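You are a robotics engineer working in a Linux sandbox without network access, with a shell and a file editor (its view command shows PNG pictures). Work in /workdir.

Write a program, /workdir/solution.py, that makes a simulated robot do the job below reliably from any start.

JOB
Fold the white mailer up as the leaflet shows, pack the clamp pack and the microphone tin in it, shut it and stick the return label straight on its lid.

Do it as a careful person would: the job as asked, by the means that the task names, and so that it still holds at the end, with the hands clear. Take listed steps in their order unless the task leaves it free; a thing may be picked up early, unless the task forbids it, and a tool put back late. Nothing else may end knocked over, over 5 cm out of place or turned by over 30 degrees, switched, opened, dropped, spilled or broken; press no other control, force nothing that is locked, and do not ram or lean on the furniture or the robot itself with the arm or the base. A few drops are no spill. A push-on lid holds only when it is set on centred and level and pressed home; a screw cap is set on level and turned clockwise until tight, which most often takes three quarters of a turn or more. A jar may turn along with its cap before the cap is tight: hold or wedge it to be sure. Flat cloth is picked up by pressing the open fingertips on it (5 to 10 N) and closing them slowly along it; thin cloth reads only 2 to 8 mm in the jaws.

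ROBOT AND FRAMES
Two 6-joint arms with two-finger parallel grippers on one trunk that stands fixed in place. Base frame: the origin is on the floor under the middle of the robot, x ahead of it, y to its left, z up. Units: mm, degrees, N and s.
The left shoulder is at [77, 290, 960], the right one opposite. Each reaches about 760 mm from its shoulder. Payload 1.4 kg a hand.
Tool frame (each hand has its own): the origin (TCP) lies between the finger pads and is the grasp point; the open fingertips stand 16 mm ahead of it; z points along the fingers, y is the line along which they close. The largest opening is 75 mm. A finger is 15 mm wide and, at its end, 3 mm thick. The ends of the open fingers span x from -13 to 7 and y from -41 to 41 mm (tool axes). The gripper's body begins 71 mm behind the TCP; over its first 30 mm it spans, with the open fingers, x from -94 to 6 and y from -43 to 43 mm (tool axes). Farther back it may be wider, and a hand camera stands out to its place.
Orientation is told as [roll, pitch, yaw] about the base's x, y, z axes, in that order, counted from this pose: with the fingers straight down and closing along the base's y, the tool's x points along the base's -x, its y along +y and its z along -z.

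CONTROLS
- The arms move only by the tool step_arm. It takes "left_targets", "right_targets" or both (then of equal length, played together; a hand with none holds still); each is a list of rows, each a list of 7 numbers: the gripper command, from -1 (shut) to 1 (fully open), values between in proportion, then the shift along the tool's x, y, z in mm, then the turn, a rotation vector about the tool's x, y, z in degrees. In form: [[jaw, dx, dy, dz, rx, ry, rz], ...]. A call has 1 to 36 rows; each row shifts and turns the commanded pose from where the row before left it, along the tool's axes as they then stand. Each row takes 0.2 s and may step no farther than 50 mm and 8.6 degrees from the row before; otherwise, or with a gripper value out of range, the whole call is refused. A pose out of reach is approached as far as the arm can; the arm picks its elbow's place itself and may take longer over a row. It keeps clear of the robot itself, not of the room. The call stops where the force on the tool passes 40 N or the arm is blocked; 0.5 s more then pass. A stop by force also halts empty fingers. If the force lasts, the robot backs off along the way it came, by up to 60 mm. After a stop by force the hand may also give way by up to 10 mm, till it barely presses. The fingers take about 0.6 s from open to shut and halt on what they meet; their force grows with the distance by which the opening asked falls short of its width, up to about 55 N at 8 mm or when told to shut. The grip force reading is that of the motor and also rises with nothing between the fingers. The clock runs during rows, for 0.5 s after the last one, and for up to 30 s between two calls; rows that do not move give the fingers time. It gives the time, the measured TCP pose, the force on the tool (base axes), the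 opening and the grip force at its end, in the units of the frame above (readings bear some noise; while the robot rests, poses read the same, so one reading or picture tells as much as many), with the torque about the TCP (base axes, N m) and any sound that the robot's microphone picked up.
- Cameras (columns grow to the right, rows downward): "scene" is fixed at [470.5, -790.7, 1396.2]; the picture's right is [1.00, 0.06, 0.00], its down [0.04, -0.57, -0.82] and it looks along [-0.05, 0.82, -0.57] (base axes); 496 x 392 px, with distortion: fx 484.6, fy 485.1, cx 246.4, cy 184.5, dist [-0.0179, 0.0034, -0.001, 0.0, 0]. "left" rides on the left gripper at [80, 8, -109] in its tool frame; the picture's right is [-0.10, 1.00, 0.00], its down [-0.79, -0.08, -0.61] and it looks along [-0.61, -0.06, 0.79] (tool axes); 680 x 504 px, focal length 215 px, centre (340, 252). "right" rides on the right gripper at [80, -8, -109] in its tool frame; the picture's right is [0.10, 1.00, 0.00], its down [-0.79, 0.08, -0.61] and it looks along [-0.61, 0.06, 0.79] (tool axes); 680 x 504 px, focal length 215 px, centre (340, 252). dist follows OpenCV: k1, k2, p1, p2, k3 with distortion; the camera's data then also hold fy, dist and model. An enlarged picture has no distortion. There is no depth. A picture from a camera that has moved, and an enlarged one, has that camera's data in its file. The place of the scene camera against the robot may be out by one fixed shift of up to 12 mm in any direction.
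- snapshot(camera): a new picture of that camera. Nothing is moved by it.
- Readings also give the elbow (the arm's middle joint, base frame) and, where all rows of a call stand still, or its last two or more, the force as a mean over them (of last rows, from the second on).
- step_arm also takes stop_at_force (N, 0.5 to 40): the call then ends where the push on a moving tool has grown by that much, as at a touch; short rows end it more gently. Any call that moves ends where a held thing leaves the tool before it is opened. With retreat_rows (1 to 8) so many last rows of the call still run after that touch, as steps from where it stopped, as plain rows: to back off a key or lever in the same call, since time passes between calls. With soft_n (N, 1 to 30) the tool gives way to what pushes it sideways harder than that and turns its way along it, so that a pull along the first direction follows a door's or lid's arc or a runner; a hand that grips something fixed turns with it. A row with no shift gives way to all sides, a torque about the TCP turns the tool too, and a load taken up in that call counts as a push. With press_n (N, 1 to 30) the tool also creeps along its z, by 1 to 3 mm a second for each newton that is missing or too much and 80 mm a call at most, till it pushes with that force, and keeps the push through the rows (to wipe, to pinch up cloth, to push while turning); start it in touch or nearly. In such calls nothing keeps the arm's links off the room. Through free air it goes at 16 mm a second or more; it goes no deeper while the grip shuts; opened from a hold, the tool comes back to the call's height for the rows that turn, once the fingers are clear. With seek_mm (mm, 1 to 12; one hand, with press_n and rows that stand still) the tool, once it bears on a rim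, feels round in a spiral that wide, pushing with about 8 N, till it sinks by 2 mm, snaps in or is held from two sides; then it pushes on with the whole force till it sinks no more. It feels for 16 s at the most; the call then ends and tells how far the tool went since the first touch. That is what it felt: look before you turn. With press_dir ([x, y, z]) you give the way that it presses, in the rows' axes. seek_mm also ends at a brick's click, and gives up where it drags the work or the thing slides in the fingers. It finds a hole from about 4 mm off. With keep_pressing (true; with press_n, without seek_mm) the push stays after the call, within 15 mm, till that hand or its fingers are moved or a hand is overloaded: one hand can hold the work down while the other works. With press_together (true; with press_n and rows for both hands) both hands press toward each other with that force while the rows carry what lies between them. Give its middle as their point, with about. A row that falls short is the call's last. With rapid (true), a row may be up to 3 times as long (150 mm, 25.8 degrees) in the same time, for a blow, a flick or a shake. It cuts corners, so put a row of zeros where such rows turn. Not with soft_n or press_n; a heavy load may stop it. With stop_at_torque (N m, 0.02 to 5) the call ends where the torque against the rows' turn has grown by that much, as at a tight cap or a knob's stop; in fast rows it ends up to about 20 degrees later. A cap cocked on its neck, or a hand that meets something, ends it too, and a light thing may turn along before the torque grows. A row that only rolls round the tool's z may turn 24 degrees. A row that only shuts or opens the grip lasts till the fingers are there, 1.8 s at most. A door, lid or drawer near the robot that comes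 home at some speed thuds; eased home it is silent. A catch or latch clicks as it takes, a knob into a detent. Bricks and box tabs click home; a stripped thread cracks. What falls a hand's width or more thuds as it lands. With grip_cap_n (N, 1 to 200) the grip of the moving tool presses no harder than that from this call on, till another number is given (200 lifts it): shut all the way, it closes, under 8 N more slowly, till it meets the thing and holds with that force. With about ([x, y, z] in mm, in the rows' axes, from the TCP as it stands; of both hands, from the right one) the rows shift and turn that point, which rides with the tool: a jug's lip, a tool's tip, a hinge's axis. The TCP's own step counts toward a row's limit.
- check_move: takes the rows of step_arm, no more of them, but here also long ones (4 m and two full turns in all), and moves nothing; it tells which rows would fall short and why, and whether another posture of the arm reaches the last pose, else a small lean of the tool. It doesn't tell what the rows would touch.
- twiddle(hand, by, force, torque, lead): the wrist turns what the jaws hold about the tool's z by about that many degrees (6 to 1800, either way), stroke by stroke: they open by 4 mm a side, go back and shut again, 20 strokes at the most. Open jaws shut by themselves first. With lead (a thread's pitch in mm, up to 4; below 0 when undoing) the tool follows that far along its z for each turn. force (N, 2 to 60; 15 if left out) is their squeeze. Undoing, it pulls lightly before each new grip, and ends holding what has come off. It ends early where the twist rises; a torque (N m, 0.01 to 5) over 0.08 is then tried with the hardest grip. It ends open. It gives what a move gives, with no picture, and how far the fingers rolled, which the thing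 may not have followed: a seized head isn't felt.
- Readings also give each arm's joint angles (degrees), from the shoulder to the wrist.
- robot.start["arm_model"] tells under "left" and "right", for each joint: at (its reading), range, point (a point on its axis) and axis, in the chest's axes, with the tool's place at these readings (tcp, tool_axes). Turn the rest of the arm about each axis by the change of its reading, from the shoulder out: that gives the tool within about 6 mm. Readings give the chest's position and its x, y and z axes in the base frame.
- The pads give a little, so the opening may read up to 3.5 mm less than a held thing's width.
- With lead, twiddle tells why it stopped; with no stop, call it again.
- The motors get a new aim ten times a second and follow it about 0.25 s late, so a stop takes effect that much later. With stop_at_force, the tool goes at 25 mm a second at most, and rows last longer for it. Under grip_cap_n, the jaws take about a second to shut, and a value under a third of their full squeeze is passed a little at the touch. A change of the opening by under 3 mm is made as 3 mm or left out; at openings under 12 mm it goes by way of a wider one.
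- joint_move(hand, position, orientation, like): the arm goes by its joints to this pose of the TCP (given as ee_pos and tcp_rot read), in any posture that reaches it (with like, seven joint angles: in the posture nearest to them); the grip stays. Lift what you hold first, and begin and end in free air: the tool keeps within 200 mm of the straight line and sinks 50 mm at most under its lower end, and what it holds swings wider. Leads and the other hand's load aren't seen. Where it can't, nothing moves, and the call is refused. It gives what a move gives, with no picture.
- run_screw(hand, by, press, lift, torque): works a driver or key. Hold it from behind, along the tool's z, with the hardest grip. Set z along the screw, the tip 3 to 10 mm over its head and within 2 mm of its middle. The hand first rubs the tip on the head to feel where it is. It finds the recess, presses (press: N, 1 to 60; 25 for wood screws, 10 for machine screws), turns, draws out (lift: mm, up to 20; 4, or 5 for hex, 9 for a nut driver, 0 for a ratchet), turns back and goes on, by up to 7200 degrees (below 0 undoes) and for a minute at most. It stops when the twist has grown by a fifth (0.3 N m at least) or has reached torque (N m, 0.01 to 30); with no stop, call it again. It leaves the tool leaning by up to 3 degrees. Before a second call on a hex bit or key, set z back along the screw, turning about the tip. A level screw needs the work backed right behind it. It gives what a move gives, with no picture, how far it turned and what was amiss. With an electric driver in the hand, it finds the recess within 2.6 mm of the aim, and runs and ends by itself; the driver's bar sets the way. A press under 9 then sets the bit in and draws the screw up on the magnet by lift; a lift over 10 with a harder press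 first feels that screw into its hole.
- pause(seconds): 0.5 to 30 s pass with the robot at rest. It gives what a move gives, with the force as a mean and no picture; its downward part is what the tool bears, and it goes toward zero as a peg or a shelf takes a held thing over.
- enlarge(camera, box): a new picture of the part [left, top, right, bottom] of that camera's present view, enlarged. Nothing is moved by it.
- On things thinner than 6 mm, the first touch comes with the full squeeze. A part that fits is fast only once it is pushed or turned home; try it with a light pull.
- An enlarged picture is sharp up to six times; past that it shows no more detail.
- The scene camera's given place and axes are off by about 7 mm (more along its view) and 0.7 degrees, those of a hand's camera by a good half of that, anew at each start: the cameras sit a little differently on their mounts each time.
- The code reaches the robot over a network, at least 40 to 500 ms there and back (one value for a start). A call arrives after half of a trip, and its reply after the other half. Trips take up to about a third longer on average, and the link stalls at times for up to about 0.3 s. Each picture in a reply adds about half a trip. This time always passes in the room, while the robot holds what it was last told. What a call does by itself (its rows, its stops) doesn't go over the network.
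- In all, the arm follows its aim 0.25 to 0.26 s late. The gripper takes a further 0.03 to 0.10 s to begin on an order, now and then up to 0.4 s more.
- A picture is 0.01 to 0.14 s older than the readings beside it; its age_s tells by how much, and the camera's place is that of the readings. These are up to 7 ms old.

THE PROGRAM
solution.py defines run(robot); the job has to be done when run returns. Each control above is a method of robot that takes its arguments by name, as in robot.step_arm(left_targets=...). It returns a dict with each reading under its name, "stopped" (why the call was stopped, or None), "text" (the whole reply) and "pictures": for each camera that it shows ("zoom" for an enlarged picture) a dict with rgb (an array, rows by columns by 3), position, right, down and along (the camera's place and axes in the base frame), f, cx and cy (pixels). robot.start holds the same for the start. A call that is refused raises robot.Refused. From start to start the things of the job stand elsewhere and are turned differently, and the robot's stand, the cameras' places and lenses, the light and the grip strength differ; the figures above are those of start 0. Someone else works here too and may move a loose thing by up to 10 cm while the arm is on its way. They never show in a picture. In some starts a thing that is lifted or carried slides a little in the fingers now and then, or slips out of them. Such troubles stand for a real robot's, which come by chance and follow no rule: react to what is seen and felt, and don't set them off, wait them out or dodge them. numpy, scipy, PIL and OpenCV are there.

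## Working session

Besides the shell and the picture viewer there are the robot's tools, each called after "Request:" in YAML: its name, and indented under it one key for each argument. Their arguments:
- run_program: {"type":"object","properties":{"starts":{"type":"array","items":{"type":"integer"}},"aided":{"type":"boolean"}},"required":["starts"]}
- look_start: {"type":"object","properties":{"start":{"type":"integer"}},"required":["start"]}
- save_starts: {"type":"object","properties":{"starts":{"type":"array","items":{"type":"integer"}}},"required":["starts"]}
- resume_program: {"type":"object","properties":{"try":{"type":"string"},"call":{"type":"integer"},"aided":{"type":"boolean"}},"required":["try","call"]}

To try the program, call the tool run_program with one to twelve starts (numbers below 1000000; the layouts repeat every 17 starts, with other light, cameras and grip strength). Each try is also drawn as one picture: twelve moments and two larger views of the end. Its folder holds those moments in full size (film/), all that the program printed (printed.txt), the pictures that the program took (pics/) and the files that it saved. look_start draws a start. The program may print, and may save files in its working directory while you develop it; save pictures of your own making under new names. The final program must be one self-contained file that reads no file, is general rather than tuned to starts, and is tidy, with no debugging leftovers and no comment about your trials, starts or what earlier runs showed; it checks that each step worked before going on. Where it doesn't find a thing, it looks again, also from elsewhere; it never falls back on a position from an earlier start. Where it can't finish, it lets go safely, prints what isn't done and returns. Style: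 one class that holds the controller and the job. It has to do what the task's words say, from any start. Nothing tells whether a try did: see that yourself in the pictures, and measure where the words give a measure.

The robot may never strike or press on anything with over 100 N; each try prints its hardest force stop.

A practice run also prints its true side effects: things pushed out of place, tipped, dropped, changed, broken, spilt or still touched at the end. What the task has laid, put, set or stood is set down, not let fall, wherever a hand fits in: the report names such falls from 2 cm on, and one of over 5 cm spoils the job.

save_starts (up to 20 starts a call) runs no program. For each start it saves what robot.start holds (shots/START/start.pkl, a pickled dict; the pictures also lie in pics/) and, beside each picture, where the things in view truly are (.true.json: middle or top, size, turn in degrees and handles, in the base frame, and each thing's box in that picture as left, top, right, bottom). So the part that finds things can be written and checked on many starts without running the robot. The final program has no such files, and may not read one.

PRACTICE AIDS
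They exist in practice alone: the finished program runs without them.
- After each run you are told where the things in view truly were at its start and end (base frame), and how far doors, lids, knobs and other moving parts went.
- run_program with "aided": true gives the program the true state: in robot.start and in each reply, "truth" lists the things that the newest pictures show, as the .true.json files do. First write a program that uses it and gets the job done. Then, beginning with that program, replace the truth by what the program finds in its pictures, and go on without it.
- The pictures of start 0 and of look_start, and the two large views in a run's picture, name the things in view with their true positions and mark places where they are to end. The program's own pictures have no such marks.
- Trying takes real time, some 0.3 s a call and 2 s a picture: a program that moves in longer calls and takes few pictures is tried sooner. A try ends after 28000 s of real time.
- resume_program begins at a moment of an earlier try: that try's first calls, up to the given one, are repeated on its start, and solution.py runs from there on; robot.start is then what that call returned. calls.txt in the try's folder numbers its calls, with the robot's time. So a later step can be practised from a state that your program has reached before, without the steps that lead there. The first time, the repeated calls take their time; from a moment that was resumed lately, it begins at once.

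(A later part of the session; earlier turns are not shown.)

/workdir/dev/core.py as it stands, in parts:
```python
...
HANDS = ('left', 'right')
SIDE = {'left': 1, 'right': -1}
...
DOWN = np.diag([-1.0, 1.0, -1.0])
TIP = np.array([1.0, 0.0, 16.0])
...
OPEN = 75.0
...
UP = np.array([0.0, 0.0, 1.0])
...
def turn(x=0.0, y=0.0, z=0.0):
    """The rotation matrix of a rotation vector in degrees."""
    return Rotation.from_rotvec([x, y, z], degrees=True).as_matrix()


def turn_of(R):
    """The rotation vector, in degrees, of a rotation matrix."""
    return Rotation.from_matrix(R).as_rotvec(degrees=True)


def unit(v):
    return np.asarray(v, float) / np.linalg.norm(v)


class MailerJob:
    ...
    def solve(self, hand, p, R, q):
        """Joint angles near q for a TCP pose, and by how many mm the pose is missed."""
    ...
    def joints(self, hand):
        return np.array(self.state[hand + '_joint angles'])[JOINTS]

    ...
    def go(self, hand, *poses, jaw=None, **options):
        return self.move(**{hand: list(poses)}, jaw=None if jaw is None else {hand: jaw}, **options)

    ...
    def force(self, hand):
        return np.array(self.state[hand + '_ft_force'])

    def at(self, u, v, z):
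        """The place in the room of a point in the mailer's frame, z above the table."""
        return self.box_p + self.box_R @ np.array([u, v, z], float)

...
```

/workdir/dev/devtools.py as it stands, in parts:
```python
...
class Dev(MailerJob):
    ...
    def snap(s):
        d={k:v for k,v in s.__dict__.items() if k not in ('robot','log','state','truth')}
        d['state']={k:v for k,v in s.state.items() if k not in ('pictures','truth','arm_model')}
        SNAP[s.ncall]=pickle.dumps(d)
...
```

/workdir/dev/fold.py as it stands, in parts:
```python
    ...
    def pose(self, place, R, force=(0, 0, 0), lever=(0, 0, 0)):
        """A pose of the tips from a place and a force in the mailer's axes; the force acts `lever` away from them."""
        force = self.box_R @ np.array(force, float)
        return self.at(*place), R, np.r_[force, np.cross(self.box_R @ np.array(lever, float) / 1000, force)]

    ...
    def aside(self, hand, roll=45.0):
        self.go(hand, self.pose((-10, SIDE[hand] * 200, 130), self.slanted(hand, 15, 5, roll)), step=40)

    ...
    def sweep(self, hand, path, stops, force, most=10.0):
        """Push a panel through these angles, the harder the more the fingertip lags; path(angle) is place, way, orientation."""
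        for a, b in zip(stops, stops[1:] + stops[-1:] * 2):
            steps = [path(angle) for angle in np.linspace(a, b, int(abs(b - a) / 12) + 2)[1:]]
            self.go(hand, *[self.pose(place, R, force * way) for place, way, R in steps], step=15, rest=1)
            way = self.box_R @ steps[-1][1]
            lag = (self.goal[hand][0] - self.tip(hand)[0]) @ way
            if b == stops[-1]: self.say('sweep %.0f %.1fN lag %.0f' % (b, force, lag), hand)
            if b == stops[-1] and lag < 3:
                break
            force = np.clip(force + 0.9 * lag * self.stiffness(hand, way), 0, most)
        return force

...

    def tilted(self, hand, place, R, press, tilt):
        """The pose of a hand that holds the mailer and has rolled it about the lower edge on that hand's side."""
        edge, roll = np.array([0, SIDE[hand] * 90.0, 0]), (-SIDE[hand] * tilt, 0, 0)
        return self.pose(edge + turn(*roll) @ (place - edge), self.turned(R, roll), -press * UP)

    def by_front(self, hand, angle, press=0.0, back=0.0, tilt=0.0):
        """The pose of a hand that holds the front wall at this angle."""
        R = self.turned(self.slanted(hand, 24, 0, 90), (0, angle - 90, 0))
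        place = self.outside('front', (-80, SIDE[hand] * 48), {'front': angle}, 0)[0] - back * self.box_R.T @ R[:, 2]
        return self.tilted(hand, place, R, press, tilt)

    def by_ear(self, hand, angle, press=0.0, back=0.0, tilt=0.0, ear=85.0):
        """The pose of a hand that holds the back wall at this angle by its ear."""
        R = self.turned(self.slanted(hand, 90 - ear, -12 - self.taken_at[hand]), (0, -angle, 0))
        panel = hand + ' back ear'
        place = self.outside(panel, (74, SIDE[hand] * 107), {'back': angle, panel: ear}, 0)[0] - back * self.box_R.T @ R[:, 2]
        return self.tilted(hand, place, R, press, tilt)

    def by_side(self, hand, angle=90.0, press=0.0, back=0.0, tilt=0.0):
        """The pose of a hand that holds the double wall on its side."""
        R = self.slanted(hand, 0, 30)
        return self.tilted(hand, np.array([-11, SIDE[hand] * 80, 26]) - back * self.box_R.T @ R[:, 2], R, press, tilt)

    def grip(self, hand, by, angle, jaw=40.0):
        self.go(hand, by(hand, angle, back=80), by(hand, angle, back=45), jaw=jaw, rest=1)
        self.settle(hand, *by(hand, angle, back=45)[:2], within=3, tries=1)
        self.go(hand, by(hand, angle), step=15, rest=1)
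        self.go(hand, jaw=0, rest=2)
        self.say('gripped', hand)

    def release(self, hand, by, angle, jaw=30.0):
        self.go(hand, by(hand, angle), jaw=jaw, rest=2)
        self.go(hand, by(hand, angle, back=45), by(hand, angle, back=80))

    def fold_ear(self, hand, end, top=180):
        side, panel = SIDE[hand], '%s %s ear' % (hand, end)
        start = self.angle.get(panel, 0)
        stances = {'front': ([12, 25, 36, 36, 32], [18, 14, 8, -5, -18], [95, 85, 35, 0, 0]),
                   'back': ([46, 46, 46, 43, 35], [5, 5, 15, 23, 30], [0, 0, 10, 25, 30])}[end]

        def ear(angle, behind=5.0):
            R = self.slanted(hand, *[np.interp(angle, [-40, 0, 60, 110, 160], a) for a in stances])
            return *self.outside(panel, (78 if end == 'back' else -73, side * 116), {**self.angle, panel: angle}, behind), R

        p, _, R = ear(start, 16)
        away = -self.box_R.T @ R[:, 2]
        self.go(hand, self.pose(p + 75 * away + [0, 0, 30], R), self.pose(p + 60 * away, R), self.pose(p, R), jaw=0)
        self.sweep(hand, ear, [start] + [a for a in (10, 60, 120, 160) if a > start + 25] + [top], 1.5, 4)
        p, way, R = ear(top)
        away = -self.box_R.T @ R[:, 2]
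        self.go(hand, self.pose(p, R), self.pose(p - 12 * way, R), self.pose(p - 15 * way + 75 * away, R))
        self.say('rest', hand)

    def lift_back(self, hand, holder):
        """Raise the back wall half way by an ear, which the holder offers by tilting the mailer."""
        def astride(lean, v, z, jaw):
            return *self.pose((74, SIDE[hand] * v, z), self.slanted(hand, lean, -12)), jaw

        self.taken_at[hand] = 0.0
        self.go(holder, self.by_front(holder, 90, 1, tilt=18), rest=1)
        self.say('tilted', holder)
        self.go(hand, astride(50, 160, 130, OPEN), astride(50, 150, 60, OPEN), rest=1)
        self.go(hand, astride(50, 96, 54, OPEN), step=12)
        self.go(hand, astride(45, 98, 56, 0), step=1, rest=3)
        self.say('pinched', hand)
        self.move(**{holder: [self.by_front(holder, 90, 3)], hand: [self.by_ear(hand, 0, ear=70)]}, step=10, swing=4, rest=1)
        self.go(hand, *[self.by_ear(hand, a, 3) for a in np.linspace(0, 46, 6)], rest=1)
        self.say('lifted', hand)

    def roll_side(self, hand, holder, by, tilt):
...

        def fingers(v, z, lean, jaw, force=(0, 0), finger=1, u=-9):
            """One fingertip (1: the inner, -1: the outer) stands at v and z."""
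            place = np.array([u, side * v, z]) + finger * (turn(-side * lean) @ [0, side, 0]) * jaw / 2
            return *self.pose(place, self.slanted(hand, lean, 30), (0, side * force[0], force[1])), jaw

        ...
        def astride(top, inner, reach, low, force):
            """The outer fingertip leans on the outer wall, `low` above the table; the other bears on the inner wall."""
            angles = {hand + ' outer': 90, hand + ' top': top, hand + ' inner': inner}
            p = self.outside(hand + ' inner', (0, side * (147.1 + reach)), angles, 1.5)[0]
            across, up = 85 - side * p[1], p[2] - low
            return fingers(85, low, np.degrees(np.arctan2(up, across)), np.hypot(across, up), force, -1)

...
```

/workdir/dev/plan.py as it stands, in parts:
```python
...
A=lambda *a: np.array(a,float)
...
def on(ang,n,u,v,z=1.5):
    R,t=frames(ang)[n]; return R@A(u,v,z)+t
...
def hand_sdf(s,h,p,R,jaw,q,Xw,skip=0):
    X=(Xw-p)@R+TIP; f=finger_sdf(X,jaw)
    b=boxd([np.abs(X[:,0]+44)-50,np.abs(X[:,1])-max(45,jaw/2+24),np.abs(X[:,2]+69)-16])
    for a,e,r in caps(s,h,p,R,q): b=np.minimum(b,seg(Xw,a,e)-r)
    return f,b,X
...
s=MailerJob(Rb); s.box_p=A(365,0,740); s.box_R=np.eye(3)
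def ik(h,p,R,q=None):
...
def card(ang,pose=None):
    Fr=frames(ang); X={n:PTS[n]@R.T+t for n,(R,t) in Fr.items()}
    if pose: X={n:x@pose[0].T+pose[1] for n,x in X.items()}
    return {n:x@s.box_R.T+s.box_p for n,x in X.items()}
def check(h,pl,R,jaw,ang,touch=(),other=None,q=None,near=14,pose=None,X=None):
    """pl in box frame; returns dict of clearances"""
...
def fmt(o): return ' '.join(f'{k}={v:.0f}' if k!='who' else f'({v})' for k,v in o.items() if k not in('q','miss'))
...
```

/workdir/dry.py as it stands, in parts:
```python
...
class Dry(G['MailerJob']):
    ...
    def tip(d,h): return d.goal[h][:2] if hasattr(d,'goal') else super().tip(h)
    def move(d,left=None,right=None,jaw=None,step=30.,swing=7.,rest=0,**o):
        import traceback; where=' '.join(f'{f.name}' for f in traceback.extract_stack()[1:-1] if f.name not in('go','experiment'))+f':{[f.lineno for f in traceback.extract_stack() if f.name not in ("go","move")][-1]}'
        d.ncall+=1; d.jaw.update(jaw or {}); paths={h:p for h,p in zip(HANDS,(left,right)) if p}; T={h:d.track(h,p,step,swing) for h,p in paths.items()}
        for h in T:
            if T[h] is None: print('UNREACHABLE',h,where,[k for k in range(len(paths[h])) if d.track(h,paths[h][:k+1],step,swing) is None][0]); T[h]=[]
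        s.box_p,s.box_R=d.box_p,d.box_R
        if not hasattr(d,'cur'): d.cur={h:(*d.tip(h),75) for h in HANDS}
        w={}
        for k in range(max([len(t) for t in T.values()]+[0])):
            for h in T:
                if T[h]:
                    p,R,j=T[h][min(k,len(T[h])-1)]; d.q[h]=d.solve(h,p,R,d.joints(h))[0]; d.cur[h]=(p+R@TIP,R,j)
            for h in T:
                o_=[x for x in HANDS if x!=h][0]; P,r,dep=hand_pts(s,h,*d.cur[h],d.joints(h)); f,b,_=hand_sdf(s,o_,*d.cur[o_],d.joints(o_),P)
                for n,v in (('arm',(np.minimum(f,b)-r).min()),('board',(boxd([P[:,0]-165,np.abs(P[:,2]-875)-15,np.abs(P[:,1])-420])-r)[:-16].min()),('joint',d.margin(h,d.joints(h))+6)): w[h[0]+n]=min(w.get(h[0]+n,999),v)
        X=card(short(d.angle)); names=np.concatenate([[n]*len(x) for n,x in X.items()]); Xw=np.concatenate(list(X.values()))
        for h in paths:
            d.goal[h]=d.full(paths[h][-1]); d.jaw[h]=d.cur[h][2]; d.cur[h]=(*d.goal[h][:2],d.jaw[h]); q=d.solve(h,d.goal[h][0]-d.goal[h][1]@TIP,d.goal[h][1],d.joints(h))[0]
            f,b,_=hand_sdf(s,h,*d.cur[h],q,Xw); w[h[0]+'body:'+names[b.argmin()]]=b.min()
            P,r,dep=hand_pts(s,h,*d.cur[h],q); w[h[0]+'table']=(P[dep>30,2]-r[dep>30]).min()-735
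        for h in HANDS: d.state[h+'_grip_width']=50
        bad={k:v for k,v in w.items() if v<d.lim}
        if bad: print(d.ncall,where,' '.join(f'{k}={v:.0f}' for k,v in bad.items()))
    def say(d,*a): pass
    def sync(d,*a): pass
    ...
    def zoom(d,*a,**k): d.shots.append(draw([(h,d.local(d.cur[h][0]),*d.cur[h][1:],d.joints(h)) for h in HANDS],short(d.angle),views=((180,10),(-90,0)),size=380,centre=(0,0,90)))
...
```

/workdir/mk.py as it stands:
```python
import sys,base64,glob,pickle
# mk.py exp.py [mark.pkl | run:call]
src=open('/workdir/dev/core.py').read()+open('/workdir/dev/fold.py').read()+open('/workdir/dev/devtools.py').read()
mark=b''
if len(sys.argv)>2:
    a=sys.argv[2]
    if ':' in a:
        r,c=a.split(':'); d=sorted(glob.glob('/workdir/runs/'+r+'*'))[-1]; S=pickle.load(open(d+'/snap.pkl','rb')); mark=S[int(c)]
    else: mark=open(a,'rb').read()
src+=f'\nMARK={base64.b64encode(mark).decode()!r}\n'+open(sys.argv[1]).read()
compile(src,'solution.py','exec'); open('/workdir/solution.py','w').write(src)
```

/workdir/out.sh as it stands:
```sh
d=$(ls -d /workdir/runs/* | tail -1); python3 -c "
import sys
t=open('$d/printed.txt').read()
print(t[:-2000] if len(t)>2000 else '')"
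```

```bash
cd /workdir; cat > tmp/p7.py <<'EOF'
exec(open('/workdir/dev/plan.py').read())
import itertools
s.box_p=A(375,-8,740)
def slanted(h,o,b,r): return turn(-SIDE[h]*o)@turn(y=-b)@turn(z=-SIDE[h]*r)@DOWN
base={'F':92,'LFe':92,'LBe':90,'RFe':92}
for ub,vb,rel,ear in itertools.product((74,82),(107,100),(-36,-42),(80,88)):
    o=[]
    for B,jaw in ((46,36),(92,2)):
        ang={**base,'B':B,'RBe':ear}; R=turn(y=-B)@slanted('right',90-ear,rel,0); pl=on(ang,'RBe',ub,-vb)
        c=check('right',pl,R,jaw,ang,touch=('RBe',)); o.append(fmt(c))
    print(ub,vb,rel,ear,' | '.join(o))
EOF
python3 tmp/p7.py
```

```text
74 107 -36 80 joint=55 card=19 (Rwb) table=53 board=139 | joint=28 card=-5 (RFef) table=7 board=43
74 107 -36 88 joint=50 card=25 (Rwb) table=56 board=137 | joint=32 card=-4 (RFef) table=7 board=47
74 107 -42 80 joint=45 card=8 (Rwb) table=54 board=152 | joint=33 card=-2 (RFef) table=23 board=68
74 107 -42 88 joint=41 card=12 (Rwb) table=57 board=150 | joint=36 card=-3 (RFef) table=23 board=72
74 100 -36 80 joint=55 card=13 (Rwb) table=49 board=144 | joint=30 card=-3 (RFef) table=8 board=47
74 100 -36 88 joint=50 card=18 (Rwb) table=52 board=142 | joint=33 card=-3 (RFef) table=8 board=51
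74 100 -42 80 joint=45 card=1 (Rwb) table=50 board=156 | joint=34 card=1 (RFef) table=24 board=73
74 100 -42 88 joint=41 card=5 (Rwb) table=53 board=155 | joint=37 card=1 (RFef) table=23 board=76
82 107 -36 80 joint=53 card=23 (Rwb) table=59 board=145 | joint=28 card=-1 (RFef) table=15 board=49
82 107 -36 88 joint=48 card=25 (Rwb) table=62 board=143 | joint=32 card=-0 (RFef) table=15 board=53
82 107 -42 80 joint=43 card=11 (Rwb) table=60 board=158 | joint=33 card=2 (RFef) table=31 board=74
82 107 -42 88 joint=39 card=13 (Rwb) table=63 board=156 | joint=36 card=2 (RFef) table=31 board=78
82 100 -36 80 joint=53 card=16 (Rwb) table=54 board=150 | joint=30 card=3 (RFef) table=16 board=53
82 100 -36 88 joint=48 card=18 (Rwb) table=57 board=148 | joint=33 card=4 (RFef) table=16 board=57
82 100 -42 80 joint=43 card=5 (Rwb) table=55 board=162 | joint=34 card=5 (Rwb) table=32 board=79
82 100 -42 88 joint=39 card=6 (Rwb) table=58 board=161 | joint=38 card=6 (Rwb) table=31 board=82
```

```bash
cd /workdir
python3 - <<'EOF'
src=open('dev/fold.py').read()
src=src.replace("-12 - self.taken_at[hand])","self.lean[hand])").replace("self.taken_at[hand] = 0.0","self.lean[hand] = -12.0")
src=src.replace("(74, SIDE[hand] * 107)","(81, SIDE[hand] * 104)").replace("self.pose((74, SIDE[hand] * v, z)","self.pose((80, SIDE[hand] * v, z)")
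src=src.replace("""        R = self.slanted(hand, 0, 30)
        return self.tilted(hand, np.array([-11, SIDE[hand] * 80, 26])""","""        R = self.slanted(hand, 0, 48)
        return self.tilted(hand, np.array([2, SIDE[hand] * 80, 33])""")
open('dev/fold.py','w').write(src)
EOF
cat > dev/e36.py <<'EOF'
def experiment(s):
    s.angle={'front':95,'left front ear':-43,'right front ear':-43}; s.lean={}
    L,R=HANDS; s.quiet=1
    s.box_p,s.box_R=A(358,-10,740),np.eye(3); s.go(R,s.by_front(R,90,1),step=10,rest=1); s.sync()
    s.go(R,s.by_front(R,82,6)); s.angle['front']=82
    s.fold_ear(L,'front'); s.angle['left front ear']=92; s.aside(L,80)
    s.go(R,s.by_front(R,88,2)); s.release(R,s.by_front,88); s.aside(R,80); s.sync(); s.grip(L,s.by_front,88); s.go(L,s.by_front(L,82,6))
    s.fold_ear(R,'front'); s.angle['right front ear']=92; s.aside(R,80); s.go(L,s.by_front(L,88,2)); s.release(L,s.by_front,88); s.aside(L,0); s.sync()
    s.grip(R,s.by_front,90); s.angle['front']=90; s.quiet=0
    s.lift_back(L,R); s.angle.update({'back':46,'left back ear':85})
    s.release(R,s.by_front,90); s.aside(R,0); s.sync()
    s.fold_ear(R,'back'); s.angle['right back ear']=92; s.sync(); s.lean[R]=-41; s.grip(R,s.by_ear,46,36); s.go(R,s.by_ear(R,46,3))
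    s.release(L,s.by_ear,46,40); s.angle['left back ear']=40; s.sync(); s.fold_ear(L,'back'); s.angle['left back ear']=92; s.aside(L,0)
    s.go(R,*[s.by_ear(R,a,3) for a in (56,66,76,85)],rest=1); s.angle['back']=90; s.sync()
    s.roll_side(L,R,s.by_ear,13); s.angle.update({'left outer':90,'left top':81,'left inner':98}); s.sync()
    s.go(L,s.by_side(L),rest=1); s.go(L,jaw=0,rest=2); s.release(R,s.by_ear,90); s.say('released',L)
    s.box_p,s.box_R=A(375,35,740),np.eye(3); s.go(L,s.by_side(L,90,4),step=10,rest=1); s.aside(R,0); s.sync()
    s.roll_side(R,L,s.by_side,24); s.zoom(s.at(0,0,60),150,'f')
EOF
python3 dry.py dev/e36.py 375 -8 0 12 2>&1 | head -50;  python3 mk.py dev/e36.py 057:74
```

```text
2 __init__:14 rjoint=11
5 fold_ear:614 lboard=11
21 fold_ear:614 rboard=11
60 fold_ear sweep:459 lbody:LBe=10
64 roll_side:657 rbody:lid=5
66 roll_side:661 rbody:Rw=1
78 release:600 rboard=-5
80 aside:433 rboard=0
calls 91
```

Request:
resume_program:
  try: "057_start0"
  call: 74
  aided: true

```text
start 0: the program ran to its end; ended at 212 s after 38 calls; force stops 0; side effects: ml box front is still touched; picture: runs/065_start0/film.png
truly, at the start (base frame, mm): white mailer middle [432.0, -7.0, 741.0], turned -121.0 degrees; clamp pack middle [454.0, 276.0, 752.0], turned -25.0 degrees; white mailer inside top [435.0, -9.0, 743.0], turned -121.0 degrees; microphone tin middle [500.0, 360.0, 752.0], turned -29.0 degrees; return label middle [460.0, -315.0, 815.0], turned -101.0 degrees; white mailer left front ear middle [417.0, 122.0, 741.0], turned to -0.0 degrees (shut 90.0, open 0.0); white mailer front wall middle [364.0, 35.0, 741.0], turned to 0.0 degrees (shut 90.0, open 0.0); white mailer right front ear middle [312.0, -54.0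, 741.0], turned to -0.0 degrees (shut 90.0, open 0.0); white mailer right wall top middle [358.0, -130.0, 741.0], turned to -0.0 degrees (shut 90.0, open 0.0); white mailer right inner wall middle [342.0, -156.0, 741.0], turned to -0.0 degrees (shut 90.0, open 0.0); white mailer left outer wall middle [490.0, 89.0, 741.0], turned to -0.0 degrees (shut 90.0, open 0.0); white mailer right outer wall middle [374.0, -103.0, 741.0], turned to -0.0 degrees (shut 90.0, open 0.0); white mailer left wall top middle [506.0, 117.0, 741.0], turned to -0.0 degrees (shut 90.0, open 0.0); white mailer left inner wall middle [522.0, 143.0, 741.0], turned to -0.0 degrees (shut 90.0, open 0.0); white mailer right back ear middle [446.0, -135.0, 741.0], turned to 0.0 degrees (shut 90.0, open 0.0); loan tray middle [477.0, 318.0, 744.0], turned -29.0 degrees
truly, at the end (base frame, mm): white mailer middle [385.0, -9.0, 768.0], turned -90.0 degrees; clamp pack middle [454.0, 276.0, 752.0], turned -25.0 degrees; white mailer inside top [389.0, -9.0, 769.0], turned -90.0 degrees; microphone tin middle [500.0, 360.0, 752.0], turned -29.0 degrees; return label middle [460.0, -315.0, 815.0], turned -101.0 degrees; white mailer right front ear middle [356.0, -90.0, 769.0], turned to 96.0 degrees (shut 90.0, open 0.0); white mailer front wall middle [333.0, -16.0, 792.0], turned to 92.3 degrees (shut 90.0, open 0.0); white mailer left inner wall middle [385.0, 159.0, 818.0], turned to -0.0 degrees (shut 90.0, open 0.0); white mailer right outer wall middle [384.0, -117.0, 744.0], turned to 16.6 degrees (shut 90.0, open 0.0); white mailer left wall top middle [385.0, 129.0, 809.0], turned to 0.0 degrees (shut 90.0, open 0.0); white mailer right wall top middle [384.0, -149.0, 744.0], turned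 to 0.2 degrees (shut 90.0, open 0.0); white mailer right inner wall middle [384.0, -180.0, 744.0], turned to 0.0 degrees (shut 90.0, open 0.0); white mailer left outer wall middle [385.0, 98.0, 800.0], turned to 0.1 degrees (shut 90.0, open 0.0); white mailer left front ear middle [356.0, 59.0, 814.0], turned to 94.7 degrees (shut 90.0, open 0.0); white mailer right back ear middle [463.0, -109.0, 746.0], turned to 8.8 degrees (shut 90.0, open 0.0); white mailer back wall middle [465.0, -10.0, 772.0], turned to -0.0 degrees (shut 90.0, open 0.0)
truly, parts that move: white mailer left front ear turns from 90 (shut) to 0 (open) degrees: -0 at the start, -43.3 to 172 on the way, 94.7 at the end; white mailer front wall turns from 90 (shut) to 0 (open) degrees: 0 at the start, 0 to 94.7 on the way, 92.3 at the end; white mailer right front ear turns from 90 (shut) to 0 (open) degrees: -0 at the start, -43.3 to 172 on the way, 96 at the end; white mailer right wall top turns from 90 (shut) to 0 (open) degrees: -0 at the start, -0 to 0.2 on the way, 0.2 at the end; white mailer right inner wall turns from 90 (shut) to 0 (open) degrees: -0 at the start, -0 to -0 on the way, 0 at the end; white mailer left outer wall turns from 90 (shut) to 0 (open) degrees: -0 at the start, -0 to 0.2 on the way, 0.1 at the end; white mailer right outer wall turns from 90 (shut) to 0 (open) degrees: -0 at the start, -0 to 16.6 on the way, 16.6 at the end; white mailer left wall top turns from 90 (shut) to 0 (open) degrees: -0 at the start, -0 to -0 on the way, 0 at the end
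112 tilted R(-50.5,-58.9,40.3) d(-1,-0,1) r(1,0,0) F(3,1,1) w2 F=92 LFe=95 RFe=96 RBe=9 Ro=17 |box 2,-5,28 y0 t17
ERR a pose is out of reach ['experiment:788', 'lift_back:629', 'go:225', 'move:706', 'move:198']
```

```bash
cd /workdir; sh out.sh
```

```text
(no output)
```

```bash
cd /workdir; cat > tmp/load.py <<'EOF'
import pickle,sys,glob
src=''.join(open('/workdir/dev/'+f).read() for f in ('core.py','fold.py','devtools.py'))+'\nMARK=""\n'
exec(src)
def load(run,call=None):
    S=pickle.load(open(sorted(glob.glob('/workdir/runs/'+run+'*'))[-1]+'/snap.pkl','rb')); s=Dev.__new__(Dev); s.__dict__.update(pickle.loads(S[call or max(S)])); s.truth=None; return s
EOF
python3 - <<'EOF'
exec(open('tmp/load.py').read())
s=load('065'); h='left'; print(s.box_p,turn_of(s.box_R),s.joints(h),s.arm[h]['low'],s.arm[h]['high'],s.offset)
for back in (-12,-6,0):
 for v,z in ((160,130),(150,60),(96,54)):
  p,R,_=s.pose((80,v,z),s.slanted(h,50,back)); q,m=s.solve(h,p-R@TIP,R,s.joints(h)); print(back,v,z,q,m)
EOF
```

```text
[381.5  -8.8 740. ] [ 0.  0. -1.] [  9.3  18.  106.3  48.6  75.4   9.5] [-148.  -88.    2.  -88.    2. -118.] [173. 118. 175.  88. 178. 118.] {'left': array([ 1. , -0.4,  0.5, -0.9,  0.4,  0.6]), 'right': array([-0.9, -0.2,  0.6,  0.8,  0.1, -2.5])}
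-12 160 130 [  2.6  64.7  44.4  87.5  41.  -11.6] 0.0021465928458868876
-12 150 60 [ 3.8 69.4 51.2 74.7 40.7 -9.9] 0.0012710334427715384
-12 96 54 [10.  68.6 53.8 65.6 39.4 -0.3] 0.04550002912142223
-6 160 130 [ 2.  54.6 62.1 71.5 40.2 -5.6] 0.004059759331153857
-6 150 60 [ 3.2 60.4 67.6 58.8 40.1 -3.8] 0.004482873246422109
-6 96 54 [ 9.7 59.8 70.1 49.  39.7  6.4] 0.0027017135312823056
0 160 130 [ 1.4 46.6 75.7 57.2 40.   0.7] 0.0006039969439477258
0 150 60 [ 2.7 53.2 80.8 44.  40.   2.7] 0.0009202784905633904
0 96 54 [ 9.5 53.  83.1 33.9 40.7 13.1] 0.00037733214191691715
```

```bash
cd /workdir; python3 - <<'EOF'
src=open('dev/fold.py').read()
src=src.replace('''    def tilted(self, hand, place, R, press, tilt):
        """The pose of a hand that holds the mailer and has rolled it about the lower edge on that hand's side."""
''','''    def tilted(self, hand, place, R, press, back, tilt):
        """The pose of a hand that holds the mailer and has rolled it about the lower edge on that hand's side."""
        place = place + back * unit(UP - self.box_R.T @ R[:, 2])
''').replace(" - back * self.box_R.T @ R[:, 2]","").replace("R, press, tilt)","R, press, back, tilt)")
src=src.replace("""        def astride(lean, v, z, jaw):
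            return *self.pose((80, SIDE[hand] * v, z), self.slanted(hand, lean, -12)), jaw
""","""        def astride(lean, v, z, jaw, back=-8):
            return *self.pose((80, SIDE[hand] * v, z), self.slanted(hand, lean, back)), jaw
""").replace("astride(50, 160, 130, OPEN)","astride(45, 160, 130, OPEN, 3)").replace("self.lean[hand] = -12.0","self.lean[hand] = -8.0")
open('dev/fold.py','w').write(src)
src=open('dev/e36.py').read().split('\n')
k=[i for i,l in enumerate(src) if 'lift_back' in l][0]
open('dev/e37.py','w').write('\n'.join(['def experiment(s):','    L,R=HANDS']+src[k:]))
EOF
python3 dry.py dev/e36.py 375 -8 0 12 2>&1 | head -50;  python3 mk.py dev/e37.py 065:112
```

```text
2 __init__:14 rjoint=11
5 fold_ear:615 lboard=11
21 fold_ear:615 rboard=11
60 fold_ear sweep:459 lbody:LBe=10
64 roll_side:658 rbody:lid=5
66 roll_side:662 rbody:Rw=1
calls 91
```

Request:
resume_program:
  try: "065_start0"
  call: 112
  aided: true

```text
start 0: the program ran to its end; ended at 307 s after 48 calls; force stops 0; side effects: ml box left front ear is still touched; picture: runs/066_start0/film.png
truly, at the start (base frame, mm): white mailer middle [432.0, -7.0, 741.0], turned -121.0 degrees; clamp pack middle [454.0, 276.0, 752.0], turned -25.0 degrees; white mailer inside top [435.0, -9.0, 743.0], turned -121.0 degrees; microphone tin middle [500.0, 360.0, 752.0], turned -29.0 degrees; return label middle [460.0, -315.0, 815.0], turned -101.0 degrees; white mailer left front ear middle [417.0, 122.0, 741.0], turned to -0.0 degrees (shut 90.0, open 0.0); white mailer front wall middle [364.0, 35.0, 741.0], turned to 0.0 degrees (shut 90.0, open 0.0); white mailer right front ear middle [312.0, -54.0, 741.0], turned to -0.0 degrees (shut 90.0, open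 0.0); white mailer right wall top middle [358.0, -130.0, 741.0], turned to -0.0 degrees (shut 90.0, open 0.0); white mailer right inner wall middle [342.0, -156.0, 741.0], turned to -0.0 degrees (shut 90.0, open 0.0); white mailer left outer wall middle [490.0, 89.0, 741.0], turned to -0.0 degrees (shut 90.0, open 0.0); white mailer right outer wall middle [374.0, -103.0, 741.0], turned to -0.0 degrees (shut 90.0, open 0.0); white mailer left wall top middle [506.0, 117.0, 741.0], turned to -0.0 degrees (shut 90.0, open 0.0); white mailer left inner wall middle [522.0, 143.0, 741.0], turned to -0.0 degrees (shut 90.0, open 0.0); white mailer right back ear middle [446.0, -135.0, 741.0], turned to 0.0 degrees (shut 90.0, open 0.0); loan tray middle [477.0, 318.0, 744.0], turned -29.0 degrees
truly, at the end (base frame, mm): white mailer middle [346.0, 25.0, 772.0], turned -104.0 degrees; clamp pack middle [467.0, 318.0, 752.0], turned -21.0 degrees; white mailer inside top [350.0, 25.0, 774.0], turned -104.0 degrees; microphone tin middle [509.0, 404.0, 752.0], turned -25.0 degrees; return label middle [460.0, -315.0, 815.0], turned -101.0 degrees; white mailer left front ear middle [339.0, 117.0, 767.0], turned to 83.7 degrees (shut 90.0, open 0.0); white mailer left outer wall middle [373.0, 128.0, 741.0], turned to 21.8 degrees (shut 90.0, open 0.0); white mailer left wall top middle [381.0, 159.0, 741.0], turned to 0.0 degrees (shut 90.0, open 0.0); white mailer right inner wall middle [306.0, -130.0, 841.0], turned to 0.3 degrees (shut 90.0, open 0.0); white mailer left back ear middle [436.0, 98.0, 767.0], turned to 69.1 degrees (shut 90.0, open 0.0); white mailer left inner wall middle [388.0, 189.0, 742.0], turned to -0.0 degrees (shut 90.0, open 0.0); white mailer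 right wall top middle [313.0, -103.0, 828.0], turned to 0.6 degrees (shut 90.0, open 0.0); white mailer front wall middle [299.0, 48.0, 799.0], turned to 89.0 degrees (shut 90.0, open 0.0); white mailer right outer wall middle [320.0, -75.0, 815.0], turned to 2.4 degrees (shut 90.0, open 0.0); white mailer back wall middle [423.0, 10.0, 782.0], turned to 21.6 degrees (shut 90.0, open 0.0); white mailer right back ear middle [398.0, -82.0, 820.0], turned to -0.2 degrees (shut 90.0, open 0.0)
truly, parts that move: white mailer left front ear turns from 90 (shut) to 0 (open) degrees: -0 at the start, -43.3 to 172 on the way, 83.7 at the end; white mailer front wall turns from 90 (shut) to 0 (open) degrees: 0 at the start, 0 to 94.7 on the way, 89 at the end; white mailer right front ear turns from 90 (shut) to 0 (open) degrees: -0 at the start, -43.3 to 172 on the way, 96.3 at the end; white mailer right wall top turns from 90 (shut) to 0 (open) degrees: -0 at the start, -0 to 0.8 on the way, 0.6 at the end; white mailer right inner wall turns from 90 (shut) to 0 (open) degrees: -0 at the start, -0 to 0.4 on the way, 0.3 at the end; white mailer left outer wall turns from 90 (shut) to 0 (open) degrees: -0 at the start, -0 to 21.9 on the way, 21.8 at the end; white mailer right outer wall turns from 90 (shut) to 0 (open) degrees: -0 at the start, -0 to 16.6 on the way, 2.4 at the end; white mailer left wall top turns from 90 (shut) to 0 (open) degrees: -0 at the start, -0 to 0.1 on the way, 0 at the end
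7) w2 F=89 B=46 LFe=95 RFe=96 LBe=87 Lo=2 Ro=4 Rt=1 |box 5,1,4 y0 t2
126 sweep 180 3.4N lag -16 R(77.2,-86.6,12.5) d(-11,43,12) r(7,1,6) F(-2,-9,3) w0 B=47 LFe=95 LBe=96 RBe=-5 Lo=1 Ro=4 Rt=1 Rw=1 |box -2,42,2 y-6 t0
127 rest R(19.7,-86.8,82.3) d(-2,5,5) r(1,-0,1) F(3,1,-2) w0 B=50 LFe=94 LBe=115 Lo=16 Ro=4 Rt=1 Rw=1 |box -19,48,24 y-21 t16
131 gripped R(54.4,-83.6,44.8) d(0,2,-5) r(0,0,0) F(-1,-2,0) w0 F=89 B=47 LFe=94 RFe=96 LBe=93 Lo=8 Ro=3 Rt=1 |box 22,-15,2 y16 t0
138 sweep 180 0.7N lag -0 L(66.5,45.5,24.2) d(-0,-2,-0) r(0,0,-0) F(-3,1,2) w0 F=90 B=23 LFe=94 RFe=96 LBe=69 Lo=8 Ro=3 Rt=1 |box 0,-9,21 y0 t23
139 rest L(22.2,78.9,86.1) d(-4,2,2) r(0,0,-0) F(3,-1,-1) w0 F=90 B=23 LFe=94 RFe=96 LBe=69 Lo=8 Ro=3 Rt=1 |box 0,-9,21 y0 t23
142 tilted R(11.1,-102.3,13.2) d(19,13,21) r(4,-5,-1) F(3,2,-3) w0 F=90 B=22 RFe=92 Lo=8 Ro=3 Rt=1 |box -2,-0,7 y-1 t6
143 under L(-12.5,179.6,22.9) d(-4,2,-1) r(0,1,0) F(1,1,1) w0 F=90 B=22 LFe=94 RFe=92 Lo=6 Ro=3 |box 0,-9,5 y-1 t4
144 down L(-15.5,171.4,27.4) d(-0,4,1) r(1,0,1) F(1,1,-1) w0 F=90 B=22 LFe=94 RFe=93 Lo=6 Ro=3 |box 1,-3,2 y-3 t0
146 a L(-16.5,73.3,100.7) d(0,4,-2) r(0,0,1) F(0,1,2) w10 F=90 B=22 LFe=94 RFe=98 LBe=69 Lo=6 |box 3,0,1 y-4 t0
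147 b L(-20.3,60.7,59.2) d(11,7,2) r(1,-2,2) F(-1,1,2) w65 F=90 LFe=98 RFe=97 LBe=69 Lo=6 |box 0,0,1 y0 t0
148 d L(-34.9,77.0,24.9) d(26,-5,23) r(-2,-6,1) F(0,0,-2) w30 F=89 LFe=94 RFe=96 LBe=69 Lo=6 |box 0,0,1 y0 t0
149 f L(-9.7,65.1,22.5) d(1,7,0) r(1,-0,0) F(-2,1,1) w33 F=88 LFe=96 RFe=96 LBe=69 Lo=6 |box 0,0,1 y0 t0
150 i L(-10.5,79.6,19.2) d(1,1,5) r(-0,-0,-0) F(2,-2,-1) w10 F=89 LFe=95 RFe=97 LBe=69 Lo=6 |box 0,0,1 y0 t0
151 j L(-25.9,83.2,9.0) d(17,-3,15) r(-1,-4,0) F(2,-3,3) w10 F=86 LFe=88 RFe=96 LBe=69 Lo=6 |box 0,0,1 y0 t0
152 open L(4.3,76.9,33.0) d(-2,3,0) r(1,-0,-0) F(0,-1,-0) w30 F=88 LFe=88 RFe=98 LBe=69 Lo=6 |box 0,0,1 y1 t0
156 released L(6.5,82.8,33.7) d(-5,-3,-1) r(-1,1,-1) F(1,3,2) w2 F=88 B=22 LFe=93 RFe=96 LBe=69 Lo=6 Ro=2 |box 2,5,1 y1 t0
159 tilted L(0.3,96.7,29.4) d(2,-2,5) r(-1,-1,-1) F(-0,-0,6) w2 F=89 B=22 LFe=84 LBe=69 Lo=22 Ro=2 |box -11,6,33 y-4 t22
   ! 160 right hand out of reach, approached as far as the arm can: row 11 (row 11: the arm would meet the robot's body; short by 4.0 mm and 0.0 degrees)
160 ABORT L(0.1,96.7,29.2) d(2,-2,5) r(-1,-1,-1) F(1,1,4) w2 R(-14.6,-206.4,91.5) d(0,0,0) r(0,0,0) F(-0,-3,2) w0 F=89 B=22 LFe=84 LBe=69 Lo=22 Ro=2 |box -12,5,32 y-4 t22
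ERR out of reach ['experiment:790', 'roll_side:660', 'go:225', 'move:710']
```

```bash
cd /workdir; sh out.sh
```

```text
113 tilted R(-50.8,-58.8,40.4) d(-1,-1,1) r(1,0,0) F(2,2,0) w2 F=92 LFe=95 RFe=96 RBe=9 Ro=17 |box 2,-5,28 y0 t17
116 pinched L(78.0,91.7,59.2) d(2,6,-3) r(2,-1,-0) F(2,-1,-1) w2 F=89 LFe=95 RFe=96 LBe=29 Ro=13 |box 1,-6,22 y0 t13
118 lifted L(54.8,83.0,39.8) d(-0,-1,-0) r(0,-1,-1) F(1,-0,7) w2 F=89 B=46 LFe=95 RFe=96 LBe=87 Lo=2 Ro=4 Rt=1 |box 5,1,4 y0 t2
126 sweep 180 3.4N lag -16 R(77.2,-86.6,12.5) d(-11,43,12) r(7,1,6) F(-2,-9,3) w0 B=47 LFe=95 LBe=96 RBe=-5 Lo=1 Ro=4 Rt=1 Rw=1 |box -2,42,2 y-6 t0
127 rest R(19.7,-86.8,82.3) d(-2,5,5) r(1,-0,1) F(3,1,-2) w0 B=50 LFe=94 LBe=115 Lo=16 Ro=4 Rt=1 Rw=1 |box -19,48,24 y-21 t16
131 gripped R(54.4,-83.6,44.8) d(0,2,-5) r(0,0,0) F(-1,-2,0) w0 F=89 B=47 LFe=94 RFe=96 LBe=93 Lo=8 Ro=3 Rt=1 |box 22,-15,2 y16 t0
138 sweep 180 0.7N lag -0 
```

```bash
cd /workdir
cat > tmp/p8.py <<'EOF'
exec(open('/workdir/dev/plan.py').read())
import itertools
s.box_p=A(378,-8,740)
def slanted(h,o,b,r): return turn(-SIDE[h]*o)@turn(y=-b)@turn(z=-SIDE[h]*r)@DOWN
base={'F':92,'LFe':92,'LBe':85,'RFe':92}
for B in (50,58):
  Rl=turn(y=-B)@slanted('left',5,-8,0); pl_l=on({'B':B,'LBe':85},'LBe',81,104); ql=ik('left',s.at(*pl_l),Rl)[0]
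  for phi,beh in ((0,20),(40,5),(90,5),(130,5),(172,5)):
    ang={**base,'B':B,'RBe':phi}; X=card(ang); pl=on(ang,'RBe',84,-117,1.5-beh); out=[]
    ear=X['RBe']; far=ear[np.linalg.norm(ear-s.at(*pl),axis=1)>14]; q=None
    for o,b,r in itertools.product((25,35,46),(-5,8,20,30,38),(0,25,50)):
        R=slanted('right',o,b,r); c=check('right',pl,R,0,ang,touch=('RBe',),X=X,q=q,other=('left',pl_l,Rl,2,ql))
        if c['miss']>1: c=check('right',pl,R,0,ang,touch=('RBe',),X=X,other=('left',pl_l,Rl,2,ql))
        if c['miss']<1: q=c['q']
        e=hand_sdf(s,'right',s.at(*pl),R,0,None,far)[0].min()-1.5
        out.append((min(c['card'],c['joint']+5,c['board'],c['table']+8,c['arm'],e*3+6,25),o,b,r,e,fmt(c)))
    out.sort(reverse=True); print(B,phi,pl,[(int(x[0]),)+x[1:4] for x in out[:6]],out[0][5],'e%.0f'%out[0][4])
EOF
python3 tmp/p8.py
```

```text
50 0 [  87.7 -117.    13.6] [(11, 46, -5, 0), (6, 46, 8, 0), (5, 46, 8, 50), (4, 46, 8, 25), (2, 35, 8, 0), (0, 35, 8, 25)] joint=42 card=11 (Rwb) table=20 board=214 arm=187 e4
50 40 [  57.1 -111.6   39.3] [(22, 46, 8, 0), (18, 46, 20, 0), (18, 35, 20, 0), (17, 35, 8, 0), (15, 46, 30, 25), (15, 35, 30, 0)] joint=44 card=27 (Rwf) table=47 board=154 arm=168 e6
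50 90 [ 44.  -85.   50.3] [(25, 46, 38, 50), (25, 46, 20, 0), (24, 46, 30, 0), (23, 46, 30, 50), (23, 35, 30, 0), (23, 46, 30, 25)] joint=30 card=33 (RFef) table=31 board=95 arm=111 e7
50 130 [ 48.2 -60.   46.8] [(25, 46, 38, 50), (25, 46, 38, 25), (25, 46, 38, 0), (25, 46, 30, 50), (25, 46, 30, 25), (25, 46, 30, 0)] joint=34 card=29 (RFef) table=27 board=96 arm=86 e8
50 172 [ 64.6 -44.1  33. ] [(9, 25, 38, 0), (9, 25, 30, 25), (8, 35, 38, 0), (8, 25, 30, 0), (8, 25, 38, 25), (8, 35, 30, 25)] joint=47 card=9 (Bf) table=41 board=120 arm=68 e7
58 0 [  85.6 -117.    18.5] [(12, 46, 8, 0), (12, 46, -5, 0), (3, 46, 8, 25), (0, 35, 8, 0), (0, 46, 20, 0), (0, 46, 8, 50)] joint=44 card=17 (Rwb) table=26 board=183 arm=185 e2
58 40 [  51.8 -111.6   39.7] [(19, 46, 20, 0), (19, 46, 8, 0), (18, 35, 20, 0), (17, 35, 30, 0), (15, 46, 30, 0), (15, 46, 38, 25)] joint=49 card=34 (Rwf) table=45 board=127 arm=168 e5
58 90 [ 37.3 -85.   48.8] [(25, 46, 30, 0), (25, 46, 20, 0), (24, 46, 38, 0), (24, 35, 30, 0), (23, 35, 38, 0), (22, 46, 38, 50)] joint=36 card=32 (RFef) table=53 board=98 arm=136 e7
58 130 [ 41.9 -60.   45.9] [(25, 46, 38, 25), (25, 46, 30, 0), (25, 35, 38, 0), (24, 46, 38, 50), (24, 46, 30, 50), (24, 35, 38, 50)] joint=33 card=26 (RFef) table=31 board=95 arm=106 e7
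58 172 [ 60.1 -44.1  34.5] [(9, 25, 38, 25), (9, 25, 38, 0), (8, 35, 38, 25), (8, 25, 38, 50), (8, 25, 30, 50), (8, 35, 38, 50)] joint=48 card=9 (Bf) table=44 board=124 arm=56 e6
```

```bash
cd /workdir; python3 - <<'EOF'
src=open('dev/fold.py').read()
src=src.replace("'back': ([46, 46, 46, 43, 35], [5, 5, 15, 23, 30], [0, 0, 10, 25, 30])}","'back': ([47, 47, 45, 40, 31], [0, 0, 15, 29, 36], [0, 0, 0, 8, 20])}")
src=src.replace("(78 if end == 'back' else -73, side * 116)","(84 if end == 'back' else -73, side * reach)").replace("def ear(angle, behind=5.0):","def ear(angle, behind=5.0, reach=116.0):")
src=src.replace("""        p, _, R = ear(start, 16)
        away = -self.box_R.T @ R[:, 2]
        self.go(hand, self.pose(p + 75 * away + [0, 0, 30], R), self.pose(p + 60 * away, R), self.pose(p, R), jaw=0)
""","""        p, _, R = ear(start, 17, 118)
        away, clear = -self.box_R.T @ R[:, 2], ear(start, 17, 150)[0] if end == 'back' else p
        self.go(hand, self.pose(clear + 60 * away + [0, 0, 40], R), self.pose(clear + 40 * away, R), self.pose(clear, R), self.pose(p, R), jaw=0)
""")
src=src.replace("np.linspace(0, 46, 6)","np.linspace(0, 56, 8)")
src=src.replace("""        def fingers(v, z, lean, jaw, force=(0, 0), finger=1, u=-9):""","""        def fingers(v, z, lean, jaw, force=(0, 0), finger=1, u=-9):""")
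src=src.replace("self.slanted(hand, lean, 30), (0, side * force[0]","self.slanted(hand, lean, np.interp(v, [105, 170], [30, 15])), (0, side * force[0]")
src=src.replace("        self.say('gripped', hand)\n","        self.say('gripped', hand); assert self.state[hand + '_grip_width'] > 1\n")
src=src.replace("            if b == stops[-1] and lag < 3:","            assert all(np.linalg.norm(self.goal[h][0] - self.tip(h)[0]) < 22 for h in HANDS if h != hand), self.say('pushed', *HANDS)\n            if b == stops[-1] and lag < 3:")
open('dev/fold.py','w').write(src)
for f in ('e36','e37'):
    t=open(f'dev/{f}.py').read().replace(',46',',56').replace(':46',':56').replace('(56,66,76,85)','(66,76,85)'); open(f'dev/{f}.py','w').write(t)
t=open('dry.py').read().replace("d.state[h+'_grip_width']=50","d.state[h+'_grip_width']=51"); open('dry.py','w').write(t)
EOF
python3 dry.py dev/e36.py 378 -8 0 12 2>&1 | head -50;  python3 mk.py dev/e37.py 065:112
```

```text
2 __init__:14 rjoint=11
5 fold_ear:616 larm=10 lboard=7
21 fold_ear:616 rarm=10 rboard=7
49 fold_ear sweep:459 rbody:F=8
60 fold_ear sweep:459 lbody:F=8
64 roll_side:659 rbody:lid=5
66 roll_side:663 rbody:Rw=1
calls 91
```

Request:
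resume_program:
  try: "065_start0"
  call: 112
  aided: true

```text
start 0: the program ran to its end; ended at 241 s after 13 calls; force stops 0; side effects: ml box left back ear is still touched; ml box right dust is still touched; ml box right back ear is still touched; picture: runs/067_start0/film.png
truly, at the start (base frame, mm): white mailer middle [432.0, -7.0, 741.0], turned -121.0 degrees; clamp pack middle [454.0, 276.0, 752.0], turned -25.0 degrees; white mailer inside top [435.0, -9.0, 743.0], turned -121.0 degrees; microphone tin middle [500.0, 360.0, 752.0], turned -29.0 degrees; return label middle [460.0, -315.0, 815.0], turned -101.0 degrees; white mailer left front ear middle [417.0, 122.0, 741.0], turned to -0.0 degrees (shut 90.0, open 0.0); white mailer front wall middle [364.0, 35.0, 741.0], turned to 0.0 degrees (shut 90.0, open 0.0); white mailer right front ear middle [312.0, -54.0, 741.0], turned to -0.0 degrees (shut 90.0, open 0.0); white mailer right wall top middle [358.0, -130.0, 741.0], turned to -0.0 degrees (shut 90.0, open 0.0); white mailer right inner wall middle [342.0, -156.0, 741.0], turned to -0.0 degrees (shut 90.0, open 0.0); white mailer left outer wall middle [490.0, 89.0, 741.0], turned to -0.0 degrees (shut 90.0, open 0.0); white mailer right outer wall middle [374.0, -103.0, 741.0], turned to -0.0 degrees (shut 90.0, open 0.0); white mailer left wall top middle [506.0, 117.0, 741.0], turned to -0.0 degrees (shut 90.0, open 0.0); white mailer left inner wall middle [522.0, 143.0, 741.0], turned to -0.0 degrees (shut 90.0, open 0.0); white mailer right back ear middle [446.0, -135.0, 741.0], turned to 0.0 degrees (shut 90.0, open 0.0); loan tray middle [477.0, 318.0, 744.0], turned -29.0 degrees
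truly, at the end (base frame, mm): white mailer middle [385.0, 32.0, 748.0], turned -98.0 degrees; clamp pack middle [456.0, 285.0, 752.0], turned -24.0 degrees; white mailer inside top [389.0, 31.0, 749.0], turned -98.0 degrees; microphone tin middle [501.0, 370.0, 752.0], turned -28.0 degrees; return label middle [460.0, -315.0, 815.0], turned -101.0 degrees; white mailer left back ear middle [442.0, 103.0, 777.0], turned to 100.0 degrees (shut 90.0, open 0.0); white mailer right back ear middle [437.0, -77.0, 778.0], turned to -1.7 degrees (shut 90.0, open 0.0); white mailer right lid wing middle [471.0, -61.0, 852.0], turned to 37.7 degrees (shut 90.0, open 0.0); white mailer left front ear middle [366.0, 115.0, 769.0], turned to 94.5 degrees (shut 90.0, open 0.0); white mailer left outer wall middle [399.0, 142.0, 741.0], turned to 4.5 degrees (shut 90.0, open 0.0); white mailer back wall middle [451.0, 24.0, 772.0], turned to 57.5 degrees (shut 90.0, open 0.0); white mailer left lid wing middle [506.0, 116.0, 831.0], turned to 0.1 degrees (shut 90.0, open 0.0); white mailer left wall top middle [404.0, 174.0, 742.0], turned to 0.0 degrees (shut 90.0, open 0.0); white mailer right outer wall middle [370.0, -79.0, 759.0], turned to 3.9 degrees (shut 90.0, open 0.0); white mailer right wall top middle [366.0, -110.0, 763.0], turned to 1.0 degrees (shut 90.0, open 0.0); white mailer lid middle [493.0, 24.0, 838.0], turned to 0.6 degrees (shut 90.0, open 0.0)
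truly, parts that move: white mailer left front ear turns from 90 (shut) to 0 (open) degrees: -0 at the start, -0 to 94.7 on the way, 94.5 at the end; white mailer front wall turns from 90 (shut) to 0 (open) degrees: 0 at the start, 0 to 92.4 on the way, 89.4 at the end; white mailer right front ear turns from 90 (shut) to 0 (open) degrees: -0 at the start, -0 to 96 on the way, 96 at the end; white mailer right wall top turns from 90 (shut) to 0 (open) degrees: -0 at the start, -0 to 1 on the way, 1 at the end; white mailer right inner wall turns from 90 (shut) to 0 (open) degrees: -0 at the start, -0 to 0.6 on the way, 0.6 at the end; white mailer left outer wall turns from 90 (shut) to 0 (open) degrees: -0 at the start, -0 to 6.3 on the way, 4.5 at the end; white mailer right outer wall turns from 90 (shut) to 0 (open) degrees: -0 at the start, -0 to 16.6 on the way, 3.9 at the end; white mailer left wall top turns from 90 (shut) to 0 (open) degrees: -0 at the start, -0 to 0.1 on the way, 0 at the end
113 tilted R(-50.8,-58.8,40.4) d(-1,-1,1) r(1,0,0) F(2,2,0) w2 F=92 LFe=95 RFe=96 RBe=9 Ro=17 |box 2,-5,28 y0 t17
116 pinched L(79.3,91.8,61.0) d(1,6,-5) r(2,-0,-0) F(4,-1,-0) w2 F=90 LFe=95 RFe=96 LBe=29 Ro=12 Rt=1 |box 1,-5,23 y0 t14
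118 lifted L(48.0,83.4,39.5) d(0,-1,-0) r(1,-0,-1) F(1,1,4) w2 F=89 B=56 LFe=95 RFe=96 LBe=87 Lo=2 Ro=4 Rt=1 |box 5,1,4 y0 t1
125 pushed L(46.7,104.2,39.1) d(-5,-23,0) r(-3,1,-4) F(2,4,4) w2 R(80.1,-68.5,49.1) d(-25,21,-11) r(0,4,5) F(-1,-8,2) w0 B=58 LFe=94 LBe=100 RBe=-2 Lo=4 Ro=4 Rt=1 Rw=38 |box -4,35,8 y-8 t4
ERR None ['experiment:785', 'fold_ear:617', 'sweep:463']
```

```bash
cd /workdir; sh out.sh
```

```text
(no output)
```

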